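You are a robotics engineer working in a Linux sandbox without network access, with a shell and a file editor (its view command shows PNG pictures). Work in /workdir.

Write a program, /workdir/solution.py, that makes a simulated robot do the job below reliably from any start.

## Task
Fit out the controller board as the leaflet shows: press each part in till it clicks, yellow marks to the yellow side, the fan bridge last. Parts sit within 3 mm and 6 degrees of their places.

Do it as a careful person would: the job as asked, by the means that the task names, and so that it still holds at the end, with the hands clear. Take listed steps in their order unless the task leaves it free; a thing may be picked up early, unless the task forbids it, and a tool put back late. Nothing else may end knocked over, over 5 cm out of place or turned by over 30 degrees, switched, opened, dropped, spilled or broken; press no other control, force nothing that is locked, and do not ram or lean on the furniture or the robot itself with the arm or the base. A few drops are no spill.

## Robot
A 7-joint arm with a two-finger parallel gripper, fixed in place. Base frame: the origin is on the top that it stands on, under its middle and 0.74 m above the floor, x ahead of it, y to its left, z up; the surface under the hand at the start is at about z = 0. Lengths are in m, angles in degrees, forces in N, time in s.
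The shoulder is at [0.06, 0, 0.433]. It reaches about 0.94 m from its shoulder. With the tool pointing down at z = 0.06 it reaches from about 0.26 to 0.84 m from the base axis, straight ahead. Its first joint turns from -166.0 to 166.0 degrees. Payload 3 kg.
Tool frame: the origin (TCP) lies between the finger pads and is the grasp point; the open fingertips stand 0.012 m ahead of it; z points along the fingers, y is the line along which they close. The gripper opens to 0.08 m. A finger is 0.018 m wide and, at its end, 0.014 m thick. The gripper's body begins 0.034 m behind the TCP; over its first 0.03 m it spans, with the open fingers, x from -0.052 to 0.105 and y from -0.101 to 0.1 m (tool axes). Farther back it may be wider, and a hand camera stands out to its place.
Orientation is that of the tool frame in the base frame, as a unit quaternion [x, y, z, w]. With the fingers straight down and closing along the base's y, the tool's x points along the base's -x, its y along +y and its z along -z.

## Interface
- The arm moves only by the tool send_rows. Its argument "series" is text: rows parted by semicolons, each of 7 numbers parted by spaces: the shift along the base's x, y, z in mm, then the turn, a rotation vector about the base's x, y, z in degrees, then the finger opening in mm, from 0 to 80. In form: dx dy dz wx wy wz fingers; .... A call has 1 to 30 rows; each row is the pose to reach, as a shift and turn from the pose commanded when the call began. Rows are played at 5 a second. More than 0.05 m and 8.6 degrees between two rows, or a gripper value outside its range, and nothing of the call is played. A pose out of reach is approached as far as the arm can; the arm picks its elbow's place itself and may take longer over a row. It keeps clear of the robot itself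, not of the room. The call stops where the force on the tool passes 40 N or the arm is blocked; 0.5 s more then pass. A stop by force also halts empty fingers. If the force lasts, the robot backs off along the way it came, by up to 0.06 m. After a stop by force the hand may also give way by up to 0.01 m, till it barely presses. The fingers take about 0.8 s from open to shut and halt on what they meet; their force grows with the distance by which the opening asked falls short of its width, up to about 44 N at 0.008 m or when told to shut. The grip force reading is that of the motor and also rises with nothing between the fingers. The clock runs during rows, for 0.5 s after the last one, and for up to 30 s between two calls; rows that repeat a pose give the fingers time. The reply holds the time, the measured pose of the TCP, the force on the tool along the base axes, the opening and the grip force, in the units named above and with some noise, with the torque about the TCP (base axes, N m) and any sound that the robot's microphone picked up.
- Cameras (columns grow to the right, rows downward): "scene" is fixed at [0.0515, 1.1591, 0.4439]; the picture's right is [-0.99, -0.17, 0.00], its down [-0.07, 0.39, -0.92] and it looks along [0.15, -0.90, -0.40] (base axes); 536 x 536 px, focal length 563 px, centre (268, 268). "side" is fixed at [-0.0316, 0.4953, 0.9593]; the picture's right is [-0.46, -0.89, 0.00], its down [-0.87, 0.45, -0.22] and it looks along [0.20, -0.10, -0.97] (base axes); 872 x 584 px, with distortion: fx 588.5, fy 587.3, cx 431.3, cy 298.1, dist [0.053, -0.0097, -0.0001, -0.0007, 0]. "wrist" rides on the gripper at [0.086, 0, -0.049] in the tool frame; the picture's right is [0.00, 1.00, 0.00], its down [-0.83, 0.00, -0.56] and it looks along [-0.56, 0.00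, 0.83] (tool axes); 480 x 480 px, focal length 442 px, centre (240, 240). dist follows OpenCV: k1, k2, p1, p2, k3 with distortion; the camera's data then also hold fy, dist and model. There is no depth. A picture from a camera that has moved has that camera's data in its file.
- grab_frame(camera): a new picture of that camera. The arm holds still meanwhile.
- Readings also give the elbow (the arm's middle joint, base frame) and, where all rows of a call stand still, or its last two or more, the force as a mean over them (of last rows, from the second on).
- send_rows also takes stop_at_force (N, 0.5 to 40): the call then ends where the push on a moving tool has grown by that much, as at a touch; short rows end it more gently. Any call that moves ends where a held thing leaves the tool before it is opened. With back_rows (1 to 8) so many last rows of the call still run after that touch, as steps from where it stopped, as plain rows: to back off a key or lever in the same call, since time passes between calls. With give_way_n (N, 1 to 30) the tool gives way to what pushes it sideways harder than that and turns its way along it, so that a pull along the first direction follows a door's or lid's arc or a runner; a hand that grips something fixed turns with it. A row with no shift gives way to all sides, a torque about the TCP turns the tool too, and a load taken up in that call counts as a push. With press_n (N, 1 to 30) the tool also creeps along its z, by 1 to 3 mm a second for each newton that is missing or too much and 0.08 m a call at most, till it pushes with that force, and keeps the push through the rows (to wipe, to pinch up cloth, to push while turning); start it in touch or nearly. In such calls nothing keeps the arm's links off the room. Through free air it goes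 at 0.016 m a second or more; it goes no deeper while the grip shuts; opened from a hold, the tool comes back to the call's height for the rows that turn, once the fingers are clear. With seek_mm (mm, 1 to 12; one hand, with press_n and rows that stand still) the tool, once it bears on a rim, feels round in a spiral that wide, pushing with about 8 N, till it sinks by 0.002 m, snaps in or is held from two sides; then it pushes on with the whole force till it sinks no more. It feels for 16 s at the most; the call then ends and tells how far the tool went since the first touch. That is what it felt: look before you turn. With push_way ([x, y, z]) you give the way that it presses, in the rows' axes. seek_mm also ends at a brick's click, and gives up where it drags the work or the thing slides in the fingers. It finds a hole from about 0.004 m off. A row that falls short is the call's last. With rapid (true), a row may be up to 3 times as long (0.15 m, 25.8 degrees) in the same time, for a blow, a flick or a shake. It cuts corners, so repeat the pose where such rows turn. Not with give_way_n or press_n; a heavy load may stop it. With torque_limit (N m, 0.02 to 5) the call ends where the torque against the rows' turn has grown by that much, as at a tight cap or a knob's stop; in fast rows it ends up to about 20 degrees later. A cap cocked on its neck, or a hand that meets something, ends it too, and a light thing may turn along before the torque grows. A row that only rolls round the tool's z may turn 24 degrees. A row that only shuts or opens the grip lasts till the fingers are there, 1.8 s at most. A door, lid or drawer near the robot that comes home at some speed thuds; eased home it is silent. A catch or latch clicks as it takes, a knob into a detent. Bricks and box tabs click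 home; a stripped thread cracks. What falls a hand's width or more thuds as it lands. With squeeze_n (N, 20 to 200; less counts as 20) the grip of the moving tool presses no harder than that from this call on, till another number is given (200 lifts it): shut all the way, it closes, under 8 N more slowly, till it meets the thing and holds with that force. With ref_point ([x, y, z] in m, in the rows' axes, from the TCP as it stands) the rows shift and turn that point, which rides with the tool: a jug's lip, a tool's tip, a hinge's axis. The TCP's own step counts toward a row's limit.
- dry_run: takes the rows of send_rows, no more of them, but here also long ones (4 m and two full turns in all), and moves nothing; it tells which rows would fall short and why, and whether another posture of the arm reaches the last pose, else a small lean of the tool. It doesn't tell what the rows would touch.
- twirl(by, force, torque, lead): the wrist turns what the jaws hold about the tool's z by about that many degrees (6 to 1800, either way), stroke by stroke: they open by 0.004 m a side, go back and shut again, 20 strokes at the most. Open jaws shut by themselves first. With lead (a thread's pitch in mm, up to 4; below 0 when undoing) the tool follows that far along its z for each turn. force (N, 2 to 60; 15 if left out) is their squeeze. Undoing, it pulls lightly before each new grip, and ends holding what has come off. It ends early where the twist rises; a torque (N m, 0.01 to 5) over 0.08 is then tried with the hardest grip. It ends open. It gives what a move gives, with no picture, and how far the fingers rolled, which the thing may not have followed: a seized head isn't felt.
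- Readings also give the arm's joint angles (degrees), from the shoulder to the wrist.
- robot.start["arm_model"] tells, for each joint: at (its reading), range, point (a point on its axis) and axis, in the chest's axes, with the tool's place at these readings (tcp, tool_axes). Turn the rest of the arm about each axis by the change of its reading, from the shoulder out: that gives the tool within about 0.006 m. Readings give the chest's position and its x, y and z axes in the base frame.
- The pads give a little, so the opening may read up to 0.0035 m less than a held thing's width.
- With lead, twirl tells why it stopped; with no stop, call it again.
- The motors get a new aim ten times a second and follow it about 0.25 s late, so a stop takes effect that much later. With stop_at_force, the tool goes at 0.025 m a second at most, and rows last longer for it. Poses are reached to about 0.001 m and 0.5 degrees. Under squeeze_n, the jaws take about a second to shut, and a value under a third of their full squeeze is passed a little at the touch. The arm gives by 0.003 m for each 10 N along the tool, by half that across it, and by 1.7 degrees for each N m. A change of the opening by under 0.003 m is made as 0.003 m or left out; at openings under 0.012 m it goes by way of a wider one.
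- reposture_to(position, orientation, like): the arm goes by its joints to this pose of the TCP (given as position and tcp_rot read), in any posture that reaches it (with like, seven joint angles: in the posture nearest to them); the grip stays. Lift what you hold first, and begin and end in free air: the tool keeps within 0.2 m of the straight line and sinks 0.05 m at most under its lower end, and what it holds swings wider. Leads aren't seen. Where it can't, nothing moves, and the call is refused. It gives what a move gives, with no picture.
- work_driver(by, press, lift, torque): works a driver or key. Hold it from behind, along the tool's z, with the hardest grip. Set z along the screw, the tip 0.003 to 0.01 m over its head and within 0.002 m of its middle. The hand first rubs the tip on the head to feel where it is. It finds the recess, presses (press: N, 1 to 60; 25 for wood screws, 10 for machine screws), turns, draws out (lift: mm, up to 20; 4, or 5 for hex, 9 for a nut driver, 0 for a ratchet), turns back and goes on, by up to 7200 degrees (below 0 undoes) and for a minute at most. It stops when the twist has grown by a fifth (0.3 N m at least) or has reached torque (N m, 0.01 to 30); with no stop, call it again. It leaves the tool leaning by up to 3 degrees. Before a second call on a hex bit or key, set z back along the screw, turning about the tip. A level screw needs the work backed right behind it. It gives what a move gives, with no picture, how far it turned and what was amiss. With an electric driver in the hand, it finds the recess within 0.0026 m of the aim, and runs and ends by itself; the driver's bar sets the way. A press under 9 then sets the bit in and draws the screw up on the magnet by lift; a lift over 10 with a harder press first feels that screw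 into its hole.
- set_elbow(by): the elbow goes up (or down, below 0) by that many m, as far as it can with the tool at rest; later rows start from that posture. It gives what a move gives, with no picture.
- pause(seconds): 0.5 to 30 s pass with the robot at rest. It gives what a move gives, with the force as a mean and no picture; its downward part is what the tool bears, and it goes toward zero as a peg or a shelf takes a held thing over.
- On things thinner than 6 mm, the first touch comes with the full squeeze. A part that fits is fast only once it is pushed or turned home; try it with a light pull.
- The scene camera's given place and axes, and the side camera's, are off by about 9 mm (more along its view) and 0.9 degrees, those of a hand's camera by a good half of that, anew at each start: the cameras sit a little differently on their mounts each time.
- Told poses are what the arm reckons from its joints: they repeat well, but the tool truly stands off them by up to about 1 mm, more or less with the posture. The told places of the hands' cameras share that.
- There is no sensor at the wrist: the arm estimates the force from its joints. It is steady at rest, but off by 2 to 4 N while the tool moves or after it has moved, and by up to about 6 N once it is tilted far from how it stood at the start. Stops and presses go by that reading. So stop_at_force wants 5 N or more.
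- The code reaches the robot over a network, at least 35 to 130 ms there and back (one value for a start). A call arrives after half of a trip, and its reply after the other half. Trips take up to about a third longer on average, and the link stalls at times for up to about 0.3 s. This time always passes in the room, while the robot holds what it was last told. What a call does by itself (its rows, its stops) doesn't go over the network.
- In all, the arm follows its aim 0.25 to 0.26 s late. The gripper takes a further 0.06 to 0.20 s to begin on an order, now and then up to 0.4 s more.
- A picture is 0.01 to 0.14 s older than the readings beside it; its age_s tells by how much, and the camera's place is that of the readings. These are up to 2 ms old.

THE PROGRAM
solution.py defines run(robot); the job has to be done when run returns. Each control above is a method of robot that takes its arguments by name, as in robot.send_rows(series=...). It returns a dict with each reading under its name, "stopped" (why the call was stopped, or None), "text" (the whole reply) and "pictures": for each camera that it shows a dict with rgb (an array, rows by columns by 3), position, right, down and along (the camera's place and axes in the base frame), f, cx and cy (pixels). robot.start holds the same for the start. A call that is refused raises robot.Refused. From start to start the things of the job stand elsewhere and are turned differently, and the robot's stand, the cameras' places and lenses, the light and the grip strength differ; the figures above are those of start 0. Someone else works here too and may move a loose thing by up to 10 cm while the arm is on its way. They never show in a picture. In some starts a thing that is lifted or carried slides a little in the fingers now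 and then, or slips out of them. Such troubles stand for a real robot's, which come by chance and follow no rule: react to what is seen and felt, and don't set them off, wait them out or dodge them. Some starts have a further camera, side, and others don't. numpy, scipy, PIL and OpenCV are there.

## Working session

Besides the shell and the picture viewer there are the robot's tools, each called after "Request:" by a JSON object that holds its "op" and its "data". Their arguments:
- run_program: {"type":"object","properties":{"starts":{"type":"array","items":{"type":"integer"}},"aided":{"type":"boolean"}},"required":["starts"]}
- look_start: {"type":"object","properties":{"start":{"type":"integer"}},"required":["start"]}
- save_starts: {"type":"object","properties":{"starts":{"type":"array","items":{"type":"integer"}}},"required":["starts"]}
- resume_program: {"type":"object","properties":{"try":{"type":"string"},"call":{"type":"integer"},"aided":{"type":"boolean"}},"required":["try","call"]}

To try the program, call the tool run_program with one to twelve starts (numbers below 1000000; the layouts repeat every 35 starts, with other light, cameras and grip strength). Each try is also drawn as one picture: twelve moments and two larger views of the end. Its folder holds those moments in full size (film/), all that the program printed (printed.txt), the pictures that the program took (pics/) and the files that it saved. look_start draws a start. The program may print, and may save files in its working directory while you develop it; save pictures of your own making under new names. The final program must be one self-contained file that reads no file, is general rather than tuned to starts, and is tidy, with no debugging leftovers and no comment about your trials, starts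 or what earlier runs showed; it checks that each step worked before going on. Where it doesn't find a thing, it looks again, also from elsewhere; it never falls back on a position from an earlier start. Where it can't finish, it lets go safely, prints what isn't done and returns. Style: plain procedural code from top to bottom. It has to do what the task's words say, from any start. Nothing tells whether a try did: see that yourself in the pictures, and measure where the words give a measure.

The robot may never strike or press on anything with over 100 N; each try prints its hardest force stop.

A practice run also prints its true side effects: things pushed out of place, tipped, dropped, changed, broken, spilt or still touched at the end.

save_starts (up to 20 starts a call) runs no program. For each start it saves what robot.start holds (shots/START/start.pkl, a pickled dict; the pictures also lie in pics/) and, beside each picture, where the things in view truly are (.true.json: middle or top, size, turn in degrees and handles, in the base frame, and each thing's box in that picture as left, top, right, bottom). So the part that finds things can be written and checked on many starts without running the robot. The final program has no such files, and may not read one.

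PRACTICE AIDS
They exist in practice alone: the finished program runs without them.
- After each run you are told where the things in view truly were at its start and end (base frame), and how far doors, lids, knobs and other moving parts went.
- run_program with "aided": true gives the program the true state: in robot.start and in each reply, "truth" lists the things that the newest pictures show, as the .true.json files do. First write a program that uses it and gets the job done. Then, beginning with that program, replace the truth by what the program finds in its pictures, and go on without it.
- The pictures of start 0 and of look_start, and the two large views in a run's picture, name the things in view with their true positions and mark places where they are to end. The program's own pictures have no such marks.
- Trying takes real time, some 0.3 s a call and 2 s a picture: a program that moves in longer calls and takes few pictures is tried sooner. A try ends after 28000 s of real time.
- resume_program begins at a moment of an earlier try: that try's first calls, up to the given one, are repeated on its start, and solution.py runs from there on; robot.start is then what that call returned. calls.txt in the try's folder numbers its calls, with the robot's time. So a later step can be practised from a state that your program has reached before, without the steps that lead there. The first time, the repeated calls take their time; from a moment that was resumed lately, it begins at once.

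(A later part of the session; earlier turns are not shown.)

Request:
{"op": "run_program", "data": {"starts": [25,27,32,4,21,13,26,30]}}

```text
start 25: the program ran to its end; ended at 36 s after 24 calls; force stops 0; side effects: none; picture: runs/014_start25/film.png
truly, at the start (base frame, m): blue stepper driver middle [0.757, -0.232, 0.011], turned 95.0 degrees; blue stepper driver middle [0.285, -0.217, 0.019], turned 0.0 degrees; blue stepper driver middle [0.706, -0.142, 0.019], turned -63.0 degrees; red stepper driver middle [0.63, -0.153, 0.019], turned 32.0 degrees; red blade fuse middle [0.538, -0.388, 0.003], turned 131.0 degrees; blue blade fuse middle [0.544, -0.276, 0.015], turned -85.0 degrees; grey relay middle [0.1, -0.289, 0.008], turned 22.0 degrees; silver radio module middle [0.264, -0.299, 0.02], turned -176.0 degrees; green terminal plug middle [0.208, -0.276, 0.019], turned 74.0 degrees; green terminal plug middle [0.166, -0.186, 0.019], turned -15.0 degrees; purple memory stick middle [0.158, -0.215, 0.031], turned -180.0 degrees; orange fan bridge middle [0.605, -0.334, 0.03], turned -180.0 degrees; controller board middle [0.42, -0.24, 0.029], turned -180.0 degrees; controller kit board middle [0.42, -0.25, 0.011], turned -180.0 degrees
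truly, at the end (base frame, m): blue stepper driver middle [0.757, -0.232, 0.011], turned 95.0 degrees; blue stepper driver middle [0.285, -0.217, 0.019], turned 0.0 degrees; blue stepper driver middle [0.706, -0.142, 0.019], turned -63.0 degrees; red stepper driver middle [0.63, -0.153, 0.019], turned 32.0 degrees; red blade fuse middle [0.538, -0.388, 0.003], turned 131.0 degrees; blue blade fuse middle [0.544, -0.276, 0.015], turned -85.0 degrees; grey relay middle [0.1, -0.289, 0.008], turned 22.0 degrees; silver radio module middle [0.264, -0.299, 0.02], turned -176.0 degrees; green terminal plug middle [0.208, -0.276, 0.019], turned 74.0 degrees; green terminal plug middle [0.166, -0.186, 0.019], turned -15.0 degrees; purple memory stick middle [0.158, -0.215, 0.031], turned -180.0 degrees; orange fan bridge middle [0.605, -0.334, 0.03], turned -180.0 degrees; controller board middle [0.42, -0.24, 0.029], turned -180.0 degrees; controller kit board middle [0.42, -0.25, 0.011], turned -180.0 degrees; leaflet middle [0.357, -0.531, 0.133], turned -177.0 degrees
ok 6 [ -1.83   0.03 -10.14] [ 0.05 -0.41  0.31] [ 420.13 -241.4    -0.08] [  0.08   0.02 179.9 ] cpu 6

start 27: the program ran to its end; ended at 34 s after 22 calls; force stops 0; side effects: none; picture: runs/014_start27/film.png
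truly, at the start (base frame, m): blue stepper driver middle [0.134, 0.721, 0.011], turned -95.0 degrees; blue stepper driver middle [0.254, 0.767, 0.019], turned -51.0 degrees; blue stepper driver middle [0.123, 0.456, 0.01], turned -146.0 degrees; red stepper driver middle [0.104, 0.618, 0.008], turned -151.0 degrees; red blade fuse middle [0.381, 0.592, 0.003], turned -2.0 degrees; blue blade fuse middle [0.357, 0.475, 0.015], turned 68.0 degrees; grey relay middle [0.293, 0.156, 0.012], turned 172.0 degrees; silver radio module middle [0.336, 0.226, 0.02], turned 173.0 degrees; green terminal plug middle [0.31, 0.322, 0.019], turned 128.0 degrees; green terminal plug middle [0.266, 0.125, 0.007], turned 178.0 degrees; purple memory stick middle [0.215, 0.208, 0.031], turned -90.0 degrees; orange fan bridge middle [0.334, 0.655, 0.03], turned -90.0 degrees; controller board middle [0.24, 0.47, 0.029], turned -90.0 degrees; controller kit board middle [0.25, 0.47, 0.011], turned -90.0 degrees; leaflet middle [0.525, 0.512, 0.133], turned -88.0 degrees
truly, at the end (base frame, m): blue stepper driver middle [0.134, 0.721, 0.011], turned -95.0 degrees; blue stepper driver middle [0.254, 0.767, 0.019], turned -51.0 degrees; blue stepper driver middle [0.123, 0.456, 0.01], turned -146.0 degrees; red stepper driver middle [0.104, 0.618, 0.008], turned -151.0 degrees; red blade fuse middle [0.381, 0.592, 0.003], turned -2.0 degrees; blue blade fuse middle [0.357, 0.475, 0.015], turned 68.0 degrees; grey relay middle [0.293, 0.156, 0.012], turned 172.0 degrees; silver radio module middle [0.336, 0.226, 0.02], turned 173.0 degrees; green terminal plug middle [0.31, 0.322, 0.019], turned 128.0 degrees; green terminal plug middle [0.266, 0.125, 0.007], turned 178.0 degrees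; purple memory stick middle [0.215, 0.208, 0.031], turned -90.0 degrees; orange fan bridge middle [0.334, 0.655, 0.03], turned -90.0 degrees; controller board middle [0.24, 0.47, 0.029], turned -90.0 degrees; controller kit board middle [0.25, 0.47, 0.011], turned -90.0 degrees; leaflet middle [0.525, 0.512, 0.133], turned -88.0 degrees; gearbox kit board middle [0.235, 0.47, -0.284], turned -90.0 degrees
ok 6 [ 4.26 -1.57  0.92] [-0.4  -0.4   0.29] [240.5  469.66  -0.21] [  0.04  -0.03 -89.91] cpu 6

start 32: the program ran to its end; ended at 30 s after 21 calls; force stops 0; side effects: none; picture: runs/014_start32/film.png
truly, at the start (base frame, m): blue stepper driver middle [0.091, 0.558, 0.019], turned -7.0 degrees; blue stepper driver middle [0.237, 0.799, 0.019], turned 113.0 degrees; blue stepper driver middle [0.096, 0.747, 0.019], turned 52.0 degrees; red stepper driver middle [0.099, 0.67, 0.019], turned 65.0 degrees; red blade fuse middle [0.331, 0.593, 0.003], turned -178.0 degrees; blue blade fuse middle [0.208, 0.699, 0.015], turned -55.0 degrees; grey relay middle [0.315, 0.369, 0.018], turned 119.0 degrees; silver radio module middle [0.271, 0.265, 0.02], turned -80.0 degrees; green terminal plug middle [0.231, 0.267, 0.019], turned 132.0 degrees; green terminal plug middle [0.23, 0.332, 0.019], turned -61.0 degrees; purple memory stick middle [0.165, 0.258, 0.031], turned -90.0 degrees; orange fan bridge middle [0.284, 0.705, 0.03], turned -90.0 degrees
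truly, at the end (base frame, m): blue stepper driver middle [0.091, 0.558, 0.019], turned -7.0 degrees; blue stepper driver middle [0.237, 0.799, 0.019], turned 113.0 degrees; blue stepper driver middle [0.096, 0.747, 0.019], turned 52.0 degrees; red stepper driver middle [0.099, 0.67, 0.019], turned 65.0 degrees; red blade fuse middle [0.331, 0.593, 0.003], turned -178.0 degrees; blue blade fuse middle [0.208, 0.699, 0.015], turned -55.0 degrees; grey relay middle [0.315, 0.369, 0.018], turned 119.0 degrees; silver radio module middle [0.271, 0.265, 0.02], turned -80.0 degrees; green terminal plug middle [0.231, 0.267, 0.019], turned 132.0 degrees; green terminal plug middle [0.23, 0.332, 0.019], turned -61.0 degrees; purple memory stick middle [0.165, 0.258, 0.031], turned -90.0 degrees; orange fan bridge middle [0.284, 0.705, 0.03], turned -90.0 degrees; controller board middle [0.19, 0.52, 0.029], turned -90.0 degrees; controller kit board middle [0.2, 0.52, 0.011], turned -90.0 degrees; leaflet middle [0.494, 0.547, 0.133], turned -95.0 degrees
ok 6 [ 0.85 -0.54  8.07] [ 0.22  0.88 -0.07] [187.97 520.11  -0.1 ] [ -0.04  -0.04 -90.01] cpu 6

start 4: the program ran to its end; ended at 41 s after 28 calls; force stops 0; side effects: none; picture: runs/014_start4/film.png
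truly, at the start (base frame, m): blue stepper driver middle [0.102, 0.766, 0.019], turned 116.0 degrees; blue stepper driver middle [0.096, 0.626, 0.019], turned 30.0 degrees; blue stepper driver middle [0.073, 0.713, 0.011], turned -87.0 degrees; red stepper driver middle [0.17, 0.672, 0.019], turned -60.0 degrees; red blade fuse middle [0.208, 0.747, 0.015], turned -42.0 degrees; blue blade fuse middle [0.297, 0.566, 0.015], turned -105.0 degrees; grey relay middle [0.255, 0.246, 0.02], turned 152.0 degrees; silver radio module middle [0.258, 0.34, 0.02], turned -173.0 degrees; green terminal plug middle [0.202, 0.264, 0.019], turned -55.0 degrees; green terminal plug middle [0.245, 0.288, 0.019], turned -80.0 degrees; purple memory stick middle [0.165, 0.258, 0.031], turned -90.0 degrees; orange fan bridge middle [0.272, 0.744, 0.022], turned 98.0 degrees
truly, at the end (base frame, m): blue stepper driver middle [0.102, 0.766, 0.019], turned 116.0 degrees; blue stepper driver middle [0.096, 0.626, 0.019], turned 30.0 degrees; blue stepper driver middle [0.073, 0.713, 0.011], turned -87.0 degrees; red stepper driver middle [0.17, 0.672, 0.019], turned -60.0 degrees; red blade fuse middle [0.208, 0.747, 0.015], turned -42.0 degrees; blue blade fuse middle [0.297, 0.566, 0.015], turned -105.0 degrees; grey relay middle [0.255, 0.246, 0.02], turned 152.0 degrees; silver radio module middle [0.258, 0.34, 0.02], turned -173.0 degrees; green terminal plug middle [0.202, 0.264, 0.019], turned -55.0 degrees; green terminal plug middle [0.245, 0.288, 0.019], turned -80.0 degrees; purple memory stick middle [0.165, 0.258, 0.031], turned -90.0 degrees; orange fan bridge middle [0.272, 0.744, 0.022], turned 98.0 degrees; controller board middle [0.19, 0.52, 0.029], turned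 -90.0 degrees; controller kit board middle [0.2, 0.52, 0.011], turned -90.0 degrees; leaflet middle [0.452, 0.642, 0.133], turned -81.0 degrees
ok 6 [  2.94  -0.34 -18.36] [ 0.28  0.03 -0.1 ] [189.47 521.14   0.22] [  0.03   0.02 -89.93] cpu 7

start 21: the program ran to its end; ended at 27 s after 21 calls; force stops 0; side effects: none; picture: runs/014_start21/film.png
truly, at the start (base frame, m): blue stepper driver middle [0.667, -0.162, 0.019], turned -4.0 degrees; blue stepper driver middle [0.459, -0.063, 0.008], turned 138.0 degrees; blue stepper driver middle [0.735, -0.074, 0.01], turned -158.0 degrees; red stepper driver middle [0.71, -0.181, 0.019], turned -125.0 degrees; red blade fuse middle [0.646, -0.339, 0.003], turned 172.0 degrees; blue blade fuse middle [0.532, -0.329, 0.003], turned 134.0 degrees; grey relay middle [0.139, -0.268, 0.02], turned 72.0 degrees; silver radio module middle [0.242, -0.163, 0.02], turned 163.0 degrees; green terminal plug middle [0.257, -0.218, 0.019], turned -89.0 degrees; green terminal plug middle [0.18, -0.274, 0.019], turned -151.0 degrees; purple memory stick middle [0.158, -0.165, 0.031], turned 180.0 degrees; orange fan bridge middle [0.605, -0.284, 0.03], turned 180.0 degrees; leaflet middle [0.454, -0.492, 0.133], turned 173.0 degrees; controller board middle [0.42, -0.19, 0.029], turned 180.0 degrees; controller kit board middle [0.42, -0.2, 0.011], turned 180.0 degrees
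truly, at the end (base frame, m): blue stepper driver middle [0.667, -0.162, 0.019], turned -4.0 degrees; blue stepper driver middle [0.459, -0.063, 0.008], turned 138.0 degrees; blue stepper driver middle [0.735, -0.074, 0.01], turned -158.0 degrees; red stepper driver middle [0.71, -0.181, 0.019], turned -125.0 degrees; red blade fuse middle [0.646, -0.339, 0.003], turned 172.0 degrees; blue blade fuse middle [0.532, -0.329, 0.003], turned 134.0 degrees; grey relay middle [0.139, -0.268, 0.02], turned 72.0 degrees; silver radio module middle [0.242, -0.163, 0.02], turned 163.0 degrees; green terminal plug middle [0.257, -0.218, 0.019], turned -89.0 degrees; green terminal plug middle [0.18, -0.274, 0.019], turned -151.0 degrees; purple memory stick middle [0.158, -0.165, 0.031], turned 180.0 degrees; orange fan bridge middle [0.605, -0.284, 0.03], turned 180.0 degrees; controller board middle [0.42, -0.19, 0.029], turned 180.0 degrees; controller kit board middle [0.42, -0.2, 0.011], turned 180.0 degrees; leaflet middle [0.454, -0.492, 0.133], turned 173.0 degrees; blue cloth middle [0.865, -0.214, 0.023], its own corners [[0.888, -0.137, 0.001], [0.776, -0.144, 0.007], [0.899, -0.291, 0.001], [0.926, -0.198, 0.018]], 21% lying open
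ok 6 [ 4.69  1.82 -7.69] [-0.33 -0.28 -0.3 ] [ 419.33 -189.54   -0.06] [   0.02   -0.03 -179.92] cpu 6

start 13: the program ran to its end; ended at 32 s after 22 calls; force stops 0; side effects: none; picture: runs/014_start13/film.png
truly, at the start (base frame, m): blue stepper driver middle [0.252, 0.798, 0.01], turned -143.0 degrees; blue stepper driver middle [0.146, 0.601, 0.019], turned 69.0 degrees; blue stepper driver middle [0.142, 0.644, 0.019], turned -4.0 degrees; red stepper driver middle [0.261, 0.784, 0.011], turned 7.0 degrees; red blade fuse middle [0.379, 0.443, 0.003], turned -81.0 degrees; blue blade fuse middle [0.362, 0.52, 0.013], turned 51.0 degrees; grey relay middle [0.26, 0.213, 0.02], turned 174.0 degrees; silver radio module middle [0.321, 0.236, 0.02], turned -153.0 degrees; green terminal plug middle [0.272, 0.3, 0.019], turned -43.0 degrees; green terminal plug middle [0.308, 0.282, 0.019], turned -177.0 degrees; purple memory stick middle [0.215, 0.208, 0.031], turned -90.0 degrees; orange fan bridge middle [0.334, 0.655, 0.03], turned -90.0 degrees; controller board middle [0.24, 0.47, 0.029], turned -90.0 degrees; controller kit board middle [0.25, 0.47, 0.011], turned -90.0 degrees; leaflet middle [0.532, 0.399, 0.133], turned -85.0 degrees
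truly, at the end (base frame, m): blue stepper driver middle [0.252, 0.798, 0.01], turned -143.0 degrees; blue stepper driver middle [0.146, 0.601, 0.019], turned 69.0 degrees; blue stepper driver middle [0.142, 0.644, 0.019], turned -4.0 degrees; red stepper driver middle [0.261, 0.784, 0.011], turned 7.0 degrees; red blade fuse middle [0.379, 0.443, 0.003], turned -81.0 degrees; blue blade fuse middle [0.362, 0.52, 0.013], turned 51.0 degrees; grey relay middle [0.26, 0.213, 0.02], turned 174.0 degrees; silver radio module middle [0.321, 0.236, 0.02], turned -153.0 degrees; green terminal plug middle [0.272, 0.3, 0.019], turned -43.0 degrees; green terminal plug middle [0.308, 0.282, 0.019], turned -177.0 degrees; purple memory stick middle [0.215, 0.208, 0.031], turned -90.0 degrees; orange fan bridge middle [0.334, 0.655, 0.03], turned -90.0 degrees; controller board middle [0.24, 0.47, 0.029], turned -90.0 degrees; controller kit board middle [0.25, 0.47, 0.011], turned -90.0 degrees; leaflet middle [0.532, 0.399, 0.133], turned -85.0 degrees
ok 6 [-1.23  2.01 -8.41] [ 0.04  0.22 -0.4 ] [240.44 470.07   0.61] [  0.05   0.06 -89.95] cpu 6

start 26: the program ran to its end; ended at 37 s after 24 calls; force stops 0; side effects: none; picture: runs/014_start26/film.png
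truly, at the start (base frame, m): blue stepper driver middle [0.712, 0.347, 0.019], turned -48.0 degrees; blue stepper driver middle [0.706, 0.442, 0.008], turned 85.0 degrees; blue stepper driver middle [0.577, 0.332, 0.019], turned 85.0 degrees; red stepper driver middle [0.595, 0.454, 0.019], turned -69.0 degrees; red blade fuse middle [0.57, 0.28, 0.015], turned 57.0 degrees; blue blade fuse middle [0.615, 0.295, 0.015], turned -140.0 degrees; grey relay middle [0.367, 0.002, 0.02], turned -156.0 degrees; silver radio module middle [0.311, 0.091, 0.02], turned -78.0 degrees; green terminal plug middle [0.303, -0.012, 0.019], turned -172.0 degrees; green terminal plug middle [0.25, 0.057, 0.019], turned -66.0 degrees; purple memory stick middle [0.264, 0.03, 0.031], turned -135.0 degrees; orange fan bridge middle [0.683, 0.229, 0.016], turned -136.0 degrees
truly, at the end (base frame, m): blue stepper driver middle [0.712, 0.347, 0.019], turned -48.0 degrees; blue stepper driver middle [0.706, 0.442, 0.008], turned 85.0 degrees; blue stepper driver middle [0.577, 0.332, 0.019], turned 85.0 degrees; red stepper driver middle [0.595, 0.454, 0.019], turned -69.0 degrees; red blade fuse middle [0.57, 0.28, 0.015], turned 57.0 degrees; blue blade fuse middle [0.615, 0.295, 0.015], turned -140.0 degrees; grey relay middle [0.367, 0.002, 0.02], turned -156.0 degrees; silver radio module middle [0.311, 0.091, 0.02], turned -78.0 degrees; green terminal plug middle [0.303, -0.012, 0.019], turned -172.0 degrees; green terminal plug middle [0.25, 0.057, 0.019], turned -66.0 degrees; purple memory stick middle [0.264, 0.03, 0.031], turned -135.0 degrees; orange fan bridge middle [0.683, 0.229, 0.016], turned -136.0 degrees; controller board middle [0.467, 0.198, 0.029], turned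 -135.0 degrees; controller kit board middle [0.474, 0.191, 0.011], turned -135.0 degrees; leaflet middle [0.623, -0.058, 0.133], turned -137.0 degrees
ok 6 [ 1.6   2.91 -3.04] [ 0.06 -0.03  0.2 ] [467.61 197.88  -0.02] [   0.01    0.03 -135.01] cpu 6

start 30: the program ran to its end; ended at 33 s after 22 calls; force stops 0; side effects: none; picture: runs/014_start30/film.png
truly, at the start (base frame, m): blue stepper driver middle [0.617, 0.528, 0.008], turned -89.0 degrees; blue stepper driver middle [0.71, 0.469, 0.007], turned -39.0 degrees; blue stepper driver middle [0.47, 0.356, 0.013], turned -161.0 degrees; red stepper driver middle [0.521, 0.421, 0.011], turned -119.0 degrees; red blade fuse middle [0.653, 0.315, 0.015], turned -95.0 degrees; blue blade fuse middle [0.64, 0.179, 0.003], turned 43.0 degrees; grey relay middle [0.412, 0.027, 0.02], turned -55.0 degrees; silver radio module middle [0.398, 0.077, 0.02], turned -44.0 degrees; green terminal plug middle [0.343, -0.02, 0.019], turned -97.0 degrees; green terminal plug middle [0.283, -0.032, 0.007], turned 13.0 degrees; purple memory stick middle [0.299, 0.066, 0.031], turned -135.0 degrees; orange fan bridge middle [0.699, 0.298, 0.03], turned -135.0 degrees; controller board middle [0.502, 0.233, 0.029], turned -135.0 degrees; controller kit board middle [0.509, 0.226, 0.011], turned -135.0 degrees; leaflet middle [0.731, 0.038, 0.133], turned -130.0 degrees
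truly, at the end (base frame, m): blue stepper driver middle [0.617, 0.528, 0.008], turned -89.0 degrees; blue stepper driver middle [0.71, 0.469, 0.007], turned -39.0 degrees; blue stepper driver middle [0.47, 0.356, 0.013], turned -161.0 degrees; red stepper driver middle [0.521, 0.421, 0.011], turned -119.0 degrees; red blade fuse middle [0.653, 0.315, 0.015], turned -95.0 degrees; blue blade fuse middle [0.64, 0.179, 0.003], turned 43.0 degrees; grey relay middle [0.412, 0.027, 0.02], turned -55.0 degrees; silver radio module middle [0.398, 0.077, 0.02], turned -44.0 degrees; green terminal plug middle [0.343, -0.02, 0.019], turned -97.0 degrees; green terminal plug middle [0.283, -0.032, 0.007], turned 13.0 degrees; purple memory stick middle [0.299, 0.066, 0.031], turned -135.0 degrees; orange fan bridge middle [0.699, 0.298, 0.03], turned -135.0 degrees; controller board middle [0.502, 0.233, 0.029], turned -135.0 degrees; controller kit board middle [0.509, 0.226, 0.011], turned -135.0 degrees; leaflet middle [0.731, 0.038, 0.133], turned -130.0 degrees
ok 6 [-2.88 -0.4  -4.6 ] [-0.13 -0.46  0.38] [502.26 232.72  -0.18] [   0.03   -0.01 -135.01] cpu 6
```

```bash
cd /workdir; ls; ls src dev; wc -l src/*; cat src/s1*.py src/s2*.py
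```

```text
all.txt
dev
lst.py
pics
runs
shots
solution.py
src
start0
stats_.py
dev:
ba.py
base0.py
base1.py
c1.py
cal.pkl
col1.py
coldata.pkl
crop.py
e1.py
e2.py
e3.py
e4.py
e5.py
e6.py
e7.py
he0.npy
io_.py
log.pkl
m2.py
m3.py
m4.py
m5.py
m_board.py
mock.py
mock0.py
mont.py
parts_m.py
pm2.py
pm3.py
poses.pkl
poses2.pkl
scene.pkl
t1.py
t2.py
vis0.py

src:
s1_geometry.py
s2_models.py
s3_arm.py
s4_edges.py
s5_pictures.py
  130 src/s1_geometry.py
  160 src/s2_models.py
  202 src/s3_arm.py
  108 src/s4_edges.py
  142 src/s5_pictures.py
  742 total
"""Fit out the controller board: find the loose parts, stand them up, press them in, fan bridge last.

Lengths are in mm and angles in degrees. Poses are 4 x 4 matrices, often in stacks. The board frame has its origin on
the table under the middle of the controller, x along its lettering and z up. A part's frame has its origin in the
middle of the face that meets the socket, with the pins along -z and the yellow mark towards -y.
"""
from types import SimpleNamespace as Record

import cv2
import numpy as np
from scipy.spatial.transform import Rotation

cv2.setNumThreads(1)


# ---------------------------------------------------------------------------------------------------------- geometry

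def turn(vector):
    """Rotation matrices of rotation vectors."""
    return Rotation.from_rotvec(vector, degrees=True).as_matrix()


def turn_vector(matrix):
    return Rotation.from_matrix(matrix[..., :3, :3]).as_rotvec(degrees=True)


def pose(rotation=np.eye(3), position=(0, 0, 0)):
    position = np.asarray(position, float)
    out = np.zeros(np.broadcast_shapes(rotation.shape[:-2], position.shape[:-1]) + (4, 4))
    out[..., :3, :3], out[..., :3, 3], out[..., 3, 3] = rotation, position, 1
    return out


def shift(x=0, y=0, z=0):
    return pose(position=np.stack(np.broadcast_arrays(x, y, z), -1))


def spin(x=0, y=0, z=0):
    return pose(turn(np.stack(np.broadcast_arrays(x, y, z), -1)))


def nudge(step):
    """The pose of a shift followed by a rotation vector."""
    return pose(turn(step[..., 3:6]), step[..., :3])


def invert(frame):
    back = np.swapaxes(frame[..., :3, :3], -1, -2)
    return pose(back, -(back @ frame[..., :3, 3:])[..., 0])


def apply(frame, points):
    return np.asarray(points, float) @ np.swapaxes(frame[..., :3, :3], -1, -2) + (
        frame[..., None, :3, 3] if np.ndim(points) > 1 else frame[..., :3, 3])


def length(vectors):
    return np.linalg.norm(vectors, axis=-1)


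def angle_between(first, second):
    trace = (first[..., :3, :3] * second[..., :3, :3]).sum((-1, -2))
    return np.degrees(np.arccos(np.clip((trace - 1) / 2, -1, 1)))


def grid(*axes):
    """All combinations of the given values, one flat array for each argument."""
    return [values.ravel() for values in np.meshgrid(*axes, indexing='ij')]


def sphere_points(count):
    height = 1 - (2 * np.arange(count) + 1) / count
    around = np.arange(count) * np.pi * (3 - 5 ** 0.5)
    return np.c_[np.sqrt(1 - height ** 2) * np.cos(around), np.sqrt(1 - height ** 2) * np.sin(around), height]


def frame_along(direction):
    """Rotations whose z axes are the given unit vectors."""
    across = np.cross(direction, [0.36, 0.48, 0.8])
    across /= length(across)[..., None]
    return np.stack([across, np.cross(direction, across), direction], -1)


CORNERS = np.stack(grid((-1, 1), (-1, 1), (-1, 1)), 1)


def solids(limits, frame=np.eye(4)):
    """Boxes given as (x from, x to, y from, y to, z from, z to) in a frame, as their poses and half sizes."""
    limits = np.reshape(limits, (-1, 3, 2)).astype(float)
    return frame @ pose(position=limits.mean(2)), (limits[..., 1] - limits[..., 0]) / 2


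def joined(*groups):
    return tuple(np.concatenate(items) for items in zip(*groups))


def box_corners(group):
    return apply(group[0], CORNERS * group[1][:, None])


def separation(first, first_half, second, second_half):
    """The widest gap between pairs of boxes along their separating axes; below zero where they overlap."""
    axes = np.swapaxes(first[:, :3, :3], 1, 2)
    cosine, offset = axes @ second[:, :3, :3], (axes @ (second - first)[:, :3, 3:])[..., 0]
    size, a, b = abs(cosine), [1, 2, 0], [2, 0, 1]
    own = abs(offset) - first_half - (size * second_half[:, None]).sum(2)
    other = abs((offset[..., None] * cosine).sum(1)) - (first_half[..., None] * size).sum(1) - second_half
    crossed = (abs(offset[:, b, None] * cosine[:, a] - offset[:, a, None] * cosine[:, b])
               - first_half[:, a, None] * size[:, b] - first_half[:, b, None] * size[:, a]
               - second_half[:, None, a] * size[:, :, b] - second_half[:, None, b] * size[:, :, a])
    sine = np.sqrt(np.maximum(1 - cosine ** 2, 1e-9))
    crossed = np.where(sine > 0.03, crossed / sine, -1e9).max((1, 2))
    return np.maximum(np.maximum(own.max(1), other.max(1)), crossed)


def clearance(frames, body, obstacles, enough=10.0):
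    """For each frame, the least gap between the body's boxes in that frame and the obstacles, up to enough."""
    gaps, back = np.full(len(frames), float(enough)), invert(obstacles[0])
    for box, half in zip(*body):
        live = np.nonzero(gaps > -1)[0]
        for chunk in np.array_split(live, len(live) // 1000 + 1):
            placed = frames[chunk] @ box
            outside = abs(apply(back, placed[:, :3, 3])) - obstacles[1][:, None]
            near, index = np.nonzero(length(np.maximum(outside, 0)) < length(half) + enough)
            reach = (abs(placed[index, 2, :3]) * half).sum(1) + (abs(back[near, :3, 2]) * obstacles[1][near]).sum(1)
            level = abs(placed[index, 2, 3] - obstacles[0][near, 2, 3]) < reach + enough
            near, index = near[level], index[level]
            halves = np.broadcast_to(half, (len(index), 3))
            np.minimum.at(gaps, chunk[index], separation(placed[index], halves, obstacles[0][near], obstacles[1][near]))
    return gaps


# -------------------------------------------------------------------------------------- the board and parts as boxes

# Colours relative to the kit's beige: the pale and the full end of each in (log red/green, log blue/green), the
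# scatter about that line, and the mean and scatter of log brightness.
COLOURS = {'blue': (-0.17, 0.38, -0.78, 0.72, 0.10, -0.5, 0.6), 'red': (0.25, 0.08, 1.2, 0, 0.06, -0.5, 0.6),
           'green': (-0.3, -0.12, -0.75, -0.38, 0.05, -0.5, 0.5), 'purple': (0.08, 0.3, 0.33, 0.8, 0.05, -0.5, 0.6),
           'orange': (0.3, -0.2, 0.6, -0.58, 0.06, -0.3, 0.5), 'yellow': (0.05, -0.3, 0.13, -1.1, 0.06, -0.4, 0.55),
           'gold': (0.03, -0.15, 0.17, -0.7, 0.07, -0.5, 0.7), 'navy': (-0.1, 0.27, -0.28, 0.58, 0.06, -0.9, 0.4),
           'white': (-0.05, 0.1, 0, 0, 0.05, 0, 0.45), 'black': (-0.05, 0.1, 0, -0.02, 0.05, -1.1, 0.35),
           'slate': (-0.07, 0.13, -0.09, 0.16, 0.025, -0.65, 0.33), 'metal': (-0.06, 0.12, -0.03, 0.08, 0.04, -0.1, 0.7),
           'paper': (-0.04, 0.08, -0.03, 0.06, 0.025, 0.15, 0.25), 'kit': (-0.01, 0.01, 0, -0.01, 0.025, -0.1, 0.33),
           'table': (-0.08, 0.12, -0.09, 0.15, 0.025, -0.1, 0.22), 'dark': (-0.06, 0.13, -0.03, 0.08, 0.035, -0.75, 0.45),
           'pcb': (-0.2, -0.02, -0.65, -0.24, 0.05, -0.5, 0.4), 'label': (-0.05, 0.1, -0.03, 0.06, 0.04, 0, 0.7)}
COLOUR_NAMES = list(COLOURS)


def box(colour, size_x, size_y, bottom, top, x=0.0, y=0.0, sharp=True):
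    """A coloured box; one that isn't sharp stands in for a round shape, whose edges are not looked for."""
    limits = (x - size_x / 2, x + size_x / 2, y - size_y / 2, y + size_y / 2, bottom, top)
    return Record(colour=colour, limits=limits, sharp=sharp)


def module(board, top, size_x, size_y, row, pins, pitch):
    """A small circuit board with a yellow edge and two rows of pins."""
    return ([box(board, size_x, size_y, 2.5, 4.1), box('yellow', size_x + 0.2, 2.6, 2.5, 4.3, y=1.2 - size_y / 2),
             box('yellow', pins * pitch + 0.5 * (pins > 8), 2.5, 0, 2.5, y=-row),
             box('black', pins * pitch + 0.5 * (pins > 8), 2.5, 0, 2.5, y=row)] + top
            + [box('gold', 0.6, 0.6, -6, 0, (i - (pins - 1) / 2) * pitch, y) for i in range(pins) for y in (-row, row)])


def driver(colour):
    sink = [box(colour, 14, 11.2, 4.1, 6.8, y=0.3)]
    sink += [box(colour, 1.25, 11.2, 6.8, 16, (i - 2.5) * 2.55, 0.3) for i in range(6)]
    return Record(boxes=module('white', sink, 20.2, 15.3, 6.35, 8, 2.54), sign=colour, keyed=True, tipping=14,
                  body=[(-7, 7, -5.3, 5.9, 4.1, 16), (-10.1, 10.1, -7.6, 7.6, 0, 4.1)],
                  pins=[(-9.2, 9.2, -6.7, 6.7, -6, 0)], rests=(103, 105))


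def fuse(colour):
    boxes = [box(colour, 18.8, 4.7, 0, 10.8), box(colour, 19, 5.4, 10.8, 12.7)]
    return Record(boxes=boxes + [box('metal', 5.2, 0.6, -6.6, 0, x) for x in (-4.65, 4.65)], sign=colour, keyed=False,
                  tipping=None, body=[(-9.5, 9.5, -2.5, 2.5, 0, 12.7)], pins=[(-7.3, 7.3, -0.3, 0.3, -6.6, 0)],
                  rests=(90, 90))


def relay():
    blades = [box('gold', 4.9, 0.6, -7.2, 0, x, y) for x in (-4.8, 4.8) for y in (-4.5, 4.5)]
    return Record(boxes=[box('slate', 22.8, 15.5, 0, 21.9)] + blades, sign='slate', keyed=False, tipping=4,
                  body=[(-11.5, 11.5, -7.8, 7.8, 0, 22)], pins=[(-7.3, 7.3, -4.8, 4.8, -7.2, 0)], rests=(90, 90))


def radio():
    return Record(boxes=module('navy', [box('metal', 19.6, 15.5, 4.1, 9.8, y=1)], 24.8, 21.8, 9.5, 10, 2.2),
                  sign='yellow', keyed=True, tipping=20, pins=[(-10.2, 10.2, -9.8, 9.8, -6, 0)], rests=(90, 90),
                  body=[(-9.8, 9.8, -6.8, 8.8, 4.1, 9.8), (-12.4, 12.4, -10.9, 10.9, 0, 4.1)])


def plug():
    boxes = [box('green', 20.6, 13.1, 0, 13.9), box('green', 17.7, 5.7, -6.8, 0),
             box('yellow', 20, 2.7, 13.5, 14.2, y=-5.25)]
    return Record(boxes=boxes, sign='green', keyed=True, tipping=4, body=[(-10.3, 10.3, -6.5, 6.5, 0, 14)],
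                  pins=[(-8.9, 8.9, -2.9, 2.9, -6.8, 0)], rests=(90, 90))


def memory_stick():
    boxes = [box('purple', 16.3, 7.6, 0, 26.7), box('metal', 12, 4.5, -8, 0),
             box('yellow', 12, 2.7, 17.1, 27.1, y=-2.75)]
    return Record(boxes=boxes, sign='purple', keyed=True, tipping=None, body=[(-8.4, 8.4, -4, 4, 0, 27)],
                  pins=[(-6, 6, -2.3, 2.3, -8, 0)], rests=(90, 90))


def bridge():
    boxes = [box('black', 40, 40, 14, 24), box('orange', 41, 41, 10, 13.9, sharp=False)]
    for side in (-1, 1):
        boxes += [box('orange', 79, 18, 10, 14, side * 59.5), box('orange', 12, 12, 0, 10, side * 92, sharp=False),
                  box('orange', 5, 5, -8, 0, side * 92, sharp=False)]
    return Record(boxes=boxes, sign='orange', keyed=False, tipping=None, rests=(90, 90),
                  body=[(-20, 20, -20, 20, 14, 24), (-99, 99, -9, 9, 10, 14), (-23, 23, -23, 23, 10, 14),
                        (-99, -85, -7, 7, 0, 10), (85, 99, -7, 7, 0, 10)],
                  pins=[(-95, -89, -3, 3, -8, 0), (89, 95, -3, 3, -8, 0)])


# A kind's sign is the colour that it is found by, and tipping the lean from which it still settles on its pins. Rests
# are the angles by which it lies on a side and on an end.
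KINDS = {'blue driver': driver('blue'), 'red driver': driver('red'), 'red fuse': fuse('red'), 'blue fuse': fuse('blue'),
         'radio': radio(), 'relay': relay(), 'memory stick': memory_stick(), 'plug': plug(), 'fan bridge': bridge()}

# The leaflet's steps in their order: the part and the middle of its seat.
STEPS = [('blue driver', -60, 32, 34.6), ('blue driver', -20, 32, 34.6), ('blue driver', 20, 32, 34.6),
         ('red driver', 60, 32, 34.6), ('red fuse', -70, -8, 34.6), ('blue fuse', -28, -8, 34.6),
         ('radio', 68, -10, 34.6), ('relay', 18, -10, 34.6), ('memory stick', 52, -48, 34.6),
         ('plug', -68, -46, 34.6), ('plug', -24, -46, 34.6), ('fan bridge', 0, 32, 46)]

# Sockets: colour, size, size of a slot, the slots' offsets. The kit's holders are 5 mm larger and have the same slots.
SOCKETS = {'blue driver': ('dark', 25, 19.2, 20.6, 2.8, (-6.35, 6.35)),
           'red driver': ('dark', 25, 19.2, 20.6, 2.8, (-6.35, 6.35)),
           'red fuse': ('red', 22, 9, 16.4, 2.8, (0,)), 'blue fuse': ('blue', 22, 9, 16.4, 2.8, (0,)),
           'radio': ('dark', 27, 25.6, 22.6, 2.8, (-9.5, 9.5)), 'relay': ('dark', 25, 18, 16.4, 2.8, (-4.5, 4.5)),
           'memory stick': ('white', 18.2, 10.4, 14, 6.2, (0,)), 'plug': ('green', 24, 13, 20, 7.6, (0,))}
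HOLDERS = [('blue driver', -255, -55), ('blue driver', -205, -55), ('blue driver', -155, -55), ('red driver', -255, 5),
           ('red fuse', -205, 5), ('blue fuse', -155, 5), ('relay', 155, 5), ('radio', 210, 5), ('plug', 155, -55),
           ('plug', 210, -55), ('memory stick', 262, -25)]
KIT_TOP, HOLDER_TOP, PCB_TOP = 12, 21.8, 25.6


def board_boxes():
    """The kit and the empty controller, from the bottom up."""
    boxes = [box('kit', 600, 220, 0, KIT_TOP, y=10), box('label', 122, 15, KIT_TOP, KIT_TOP + 0.1, y=-87, sharp=False)]
    for x, y in zip(*grid((-1, 1), (-1, 1))):
        boxes += [box('orange', 23, 5, KIT_TOP, 20, x * 101.5, y * 72.5, sharp=False),
                  box('orange', 5, 20, KIT_TOP, 20, x * 110.5, y * 65, sharp=False)]
    boxes += [box('dark', 14, 14, KIT_TOP, HOLDER_TOP, x, 94, sharp=False) for x in (-277, -93)]
    for name, x, y in HOLDERS:
        _, size_x, size_y, slot_x, slot_y, rows = SOCKETS[name]
        boxes.append(box('dark', size_x + 5, size_y + 5, KIT_TOP, HOLDER_TOP, x, y))
        boxes += [box('black', slot_x, slot_y - 0.2, HOLDER_TOP - 0.1, HOLDER_TOP + 0.02, x, y + row) for row in rows]
    boxes += [box('metal', 216, 140, KIT_TOP, PCB_TOP - 0.2, sharp=False), box('pcb', 204, 126, PCB_TOP - 0.2, PCB_TOP)]
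    for name, x, y, top in STEPS[:-1]:
        colour, size_x, size_y, slot_x, slot_y, rows = SOCKETS[name]
        keyed = KINDS[name].keyed
        boxes.append(box(colour, size_x, size_y, PCB_TOP, top, x, y))
        boxes += [box('black', slot_x, slot_y, top - 0.1, top + 0.02, x, y + row)
                  for row in rows if row >= 0 or not keyed]
        if keyed:
            boxes.append(box('yellow', slot_x + 0.2, 2.5, PCB_TOP + 1, top + 0.1, x, y - size_y / 2 + 1.15))
    return boxes + [box('dark', 14, 14, PCB_TOP, 46, x, 32, sharp=False) for x in (-92, 92)]


def make_model(boxes, spacing):
    """Boxes as arrays, with points along their edges."""
    limits = np.array([item.limits for item in boxes], float)
    low, high = limits[:, 0::2], limits[:, 1::2]
    owners, points, ways = [], [], []
    for index, axis, first, second in zip(*grid(np.arange(len(boxes)), (0, 1, 2), (0, 1), (0, 1))):
        size = np.roll(high[index] - low[index], -axis)
        if boxes[index].sharp and size[0] > 1.4 and (first or size[1] > 0.3) and (second or size[2] > 0.3):
            count = max(1, round(size[0] / spacing / (1 + size[0] / 150)))
            share = np.c_[(np.arange(count) + 0.5) / count, np.full(count, first), np.full(count, second)]
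            points.append(low[index] + np.roll(share * size, axis, 1))
            owners += [index] * count
            ways += [axis] * count
    return Record(low=low, high=high, colours=np.array([COLOUR_NAMES.index(item.colour) for item in boxes]),
                  edges=np.vstack(points), owners=np.array(owners), ways=np.eye(3)[ways],
                  corners=box_corners(solids(limits)))


def cast(model, origins, rays):
    """How far along each ray the model is met, which box (-1 for none), and the axis of the face."""
    steep = (1 / np.where(abs(rays) < 1e-9, 1e-9, rays)).astype(np.float32).T[..., None]
    origins = np.atleast_2d(origins).T[..., None]
    first = (model.low.T[:, None] - origins).astype(np.float32) * steep
    second = (model.high.T[:, None] - origins).astype(np.float32) * steep
    entries = np.minimum(first, second)
    entry = entries.max(0)
    entry[(entry > np.maximum(first, second).min(0)) | (entry <= 0)] = 1e9
    each, nearest = np.arange(len(entry)), entry.argmin(1)
    distance = entry[each, nearest]
    return distance, np.where(distance < 1e9, nearest, -1), entries[:, each, nearest].argmax(0)
```

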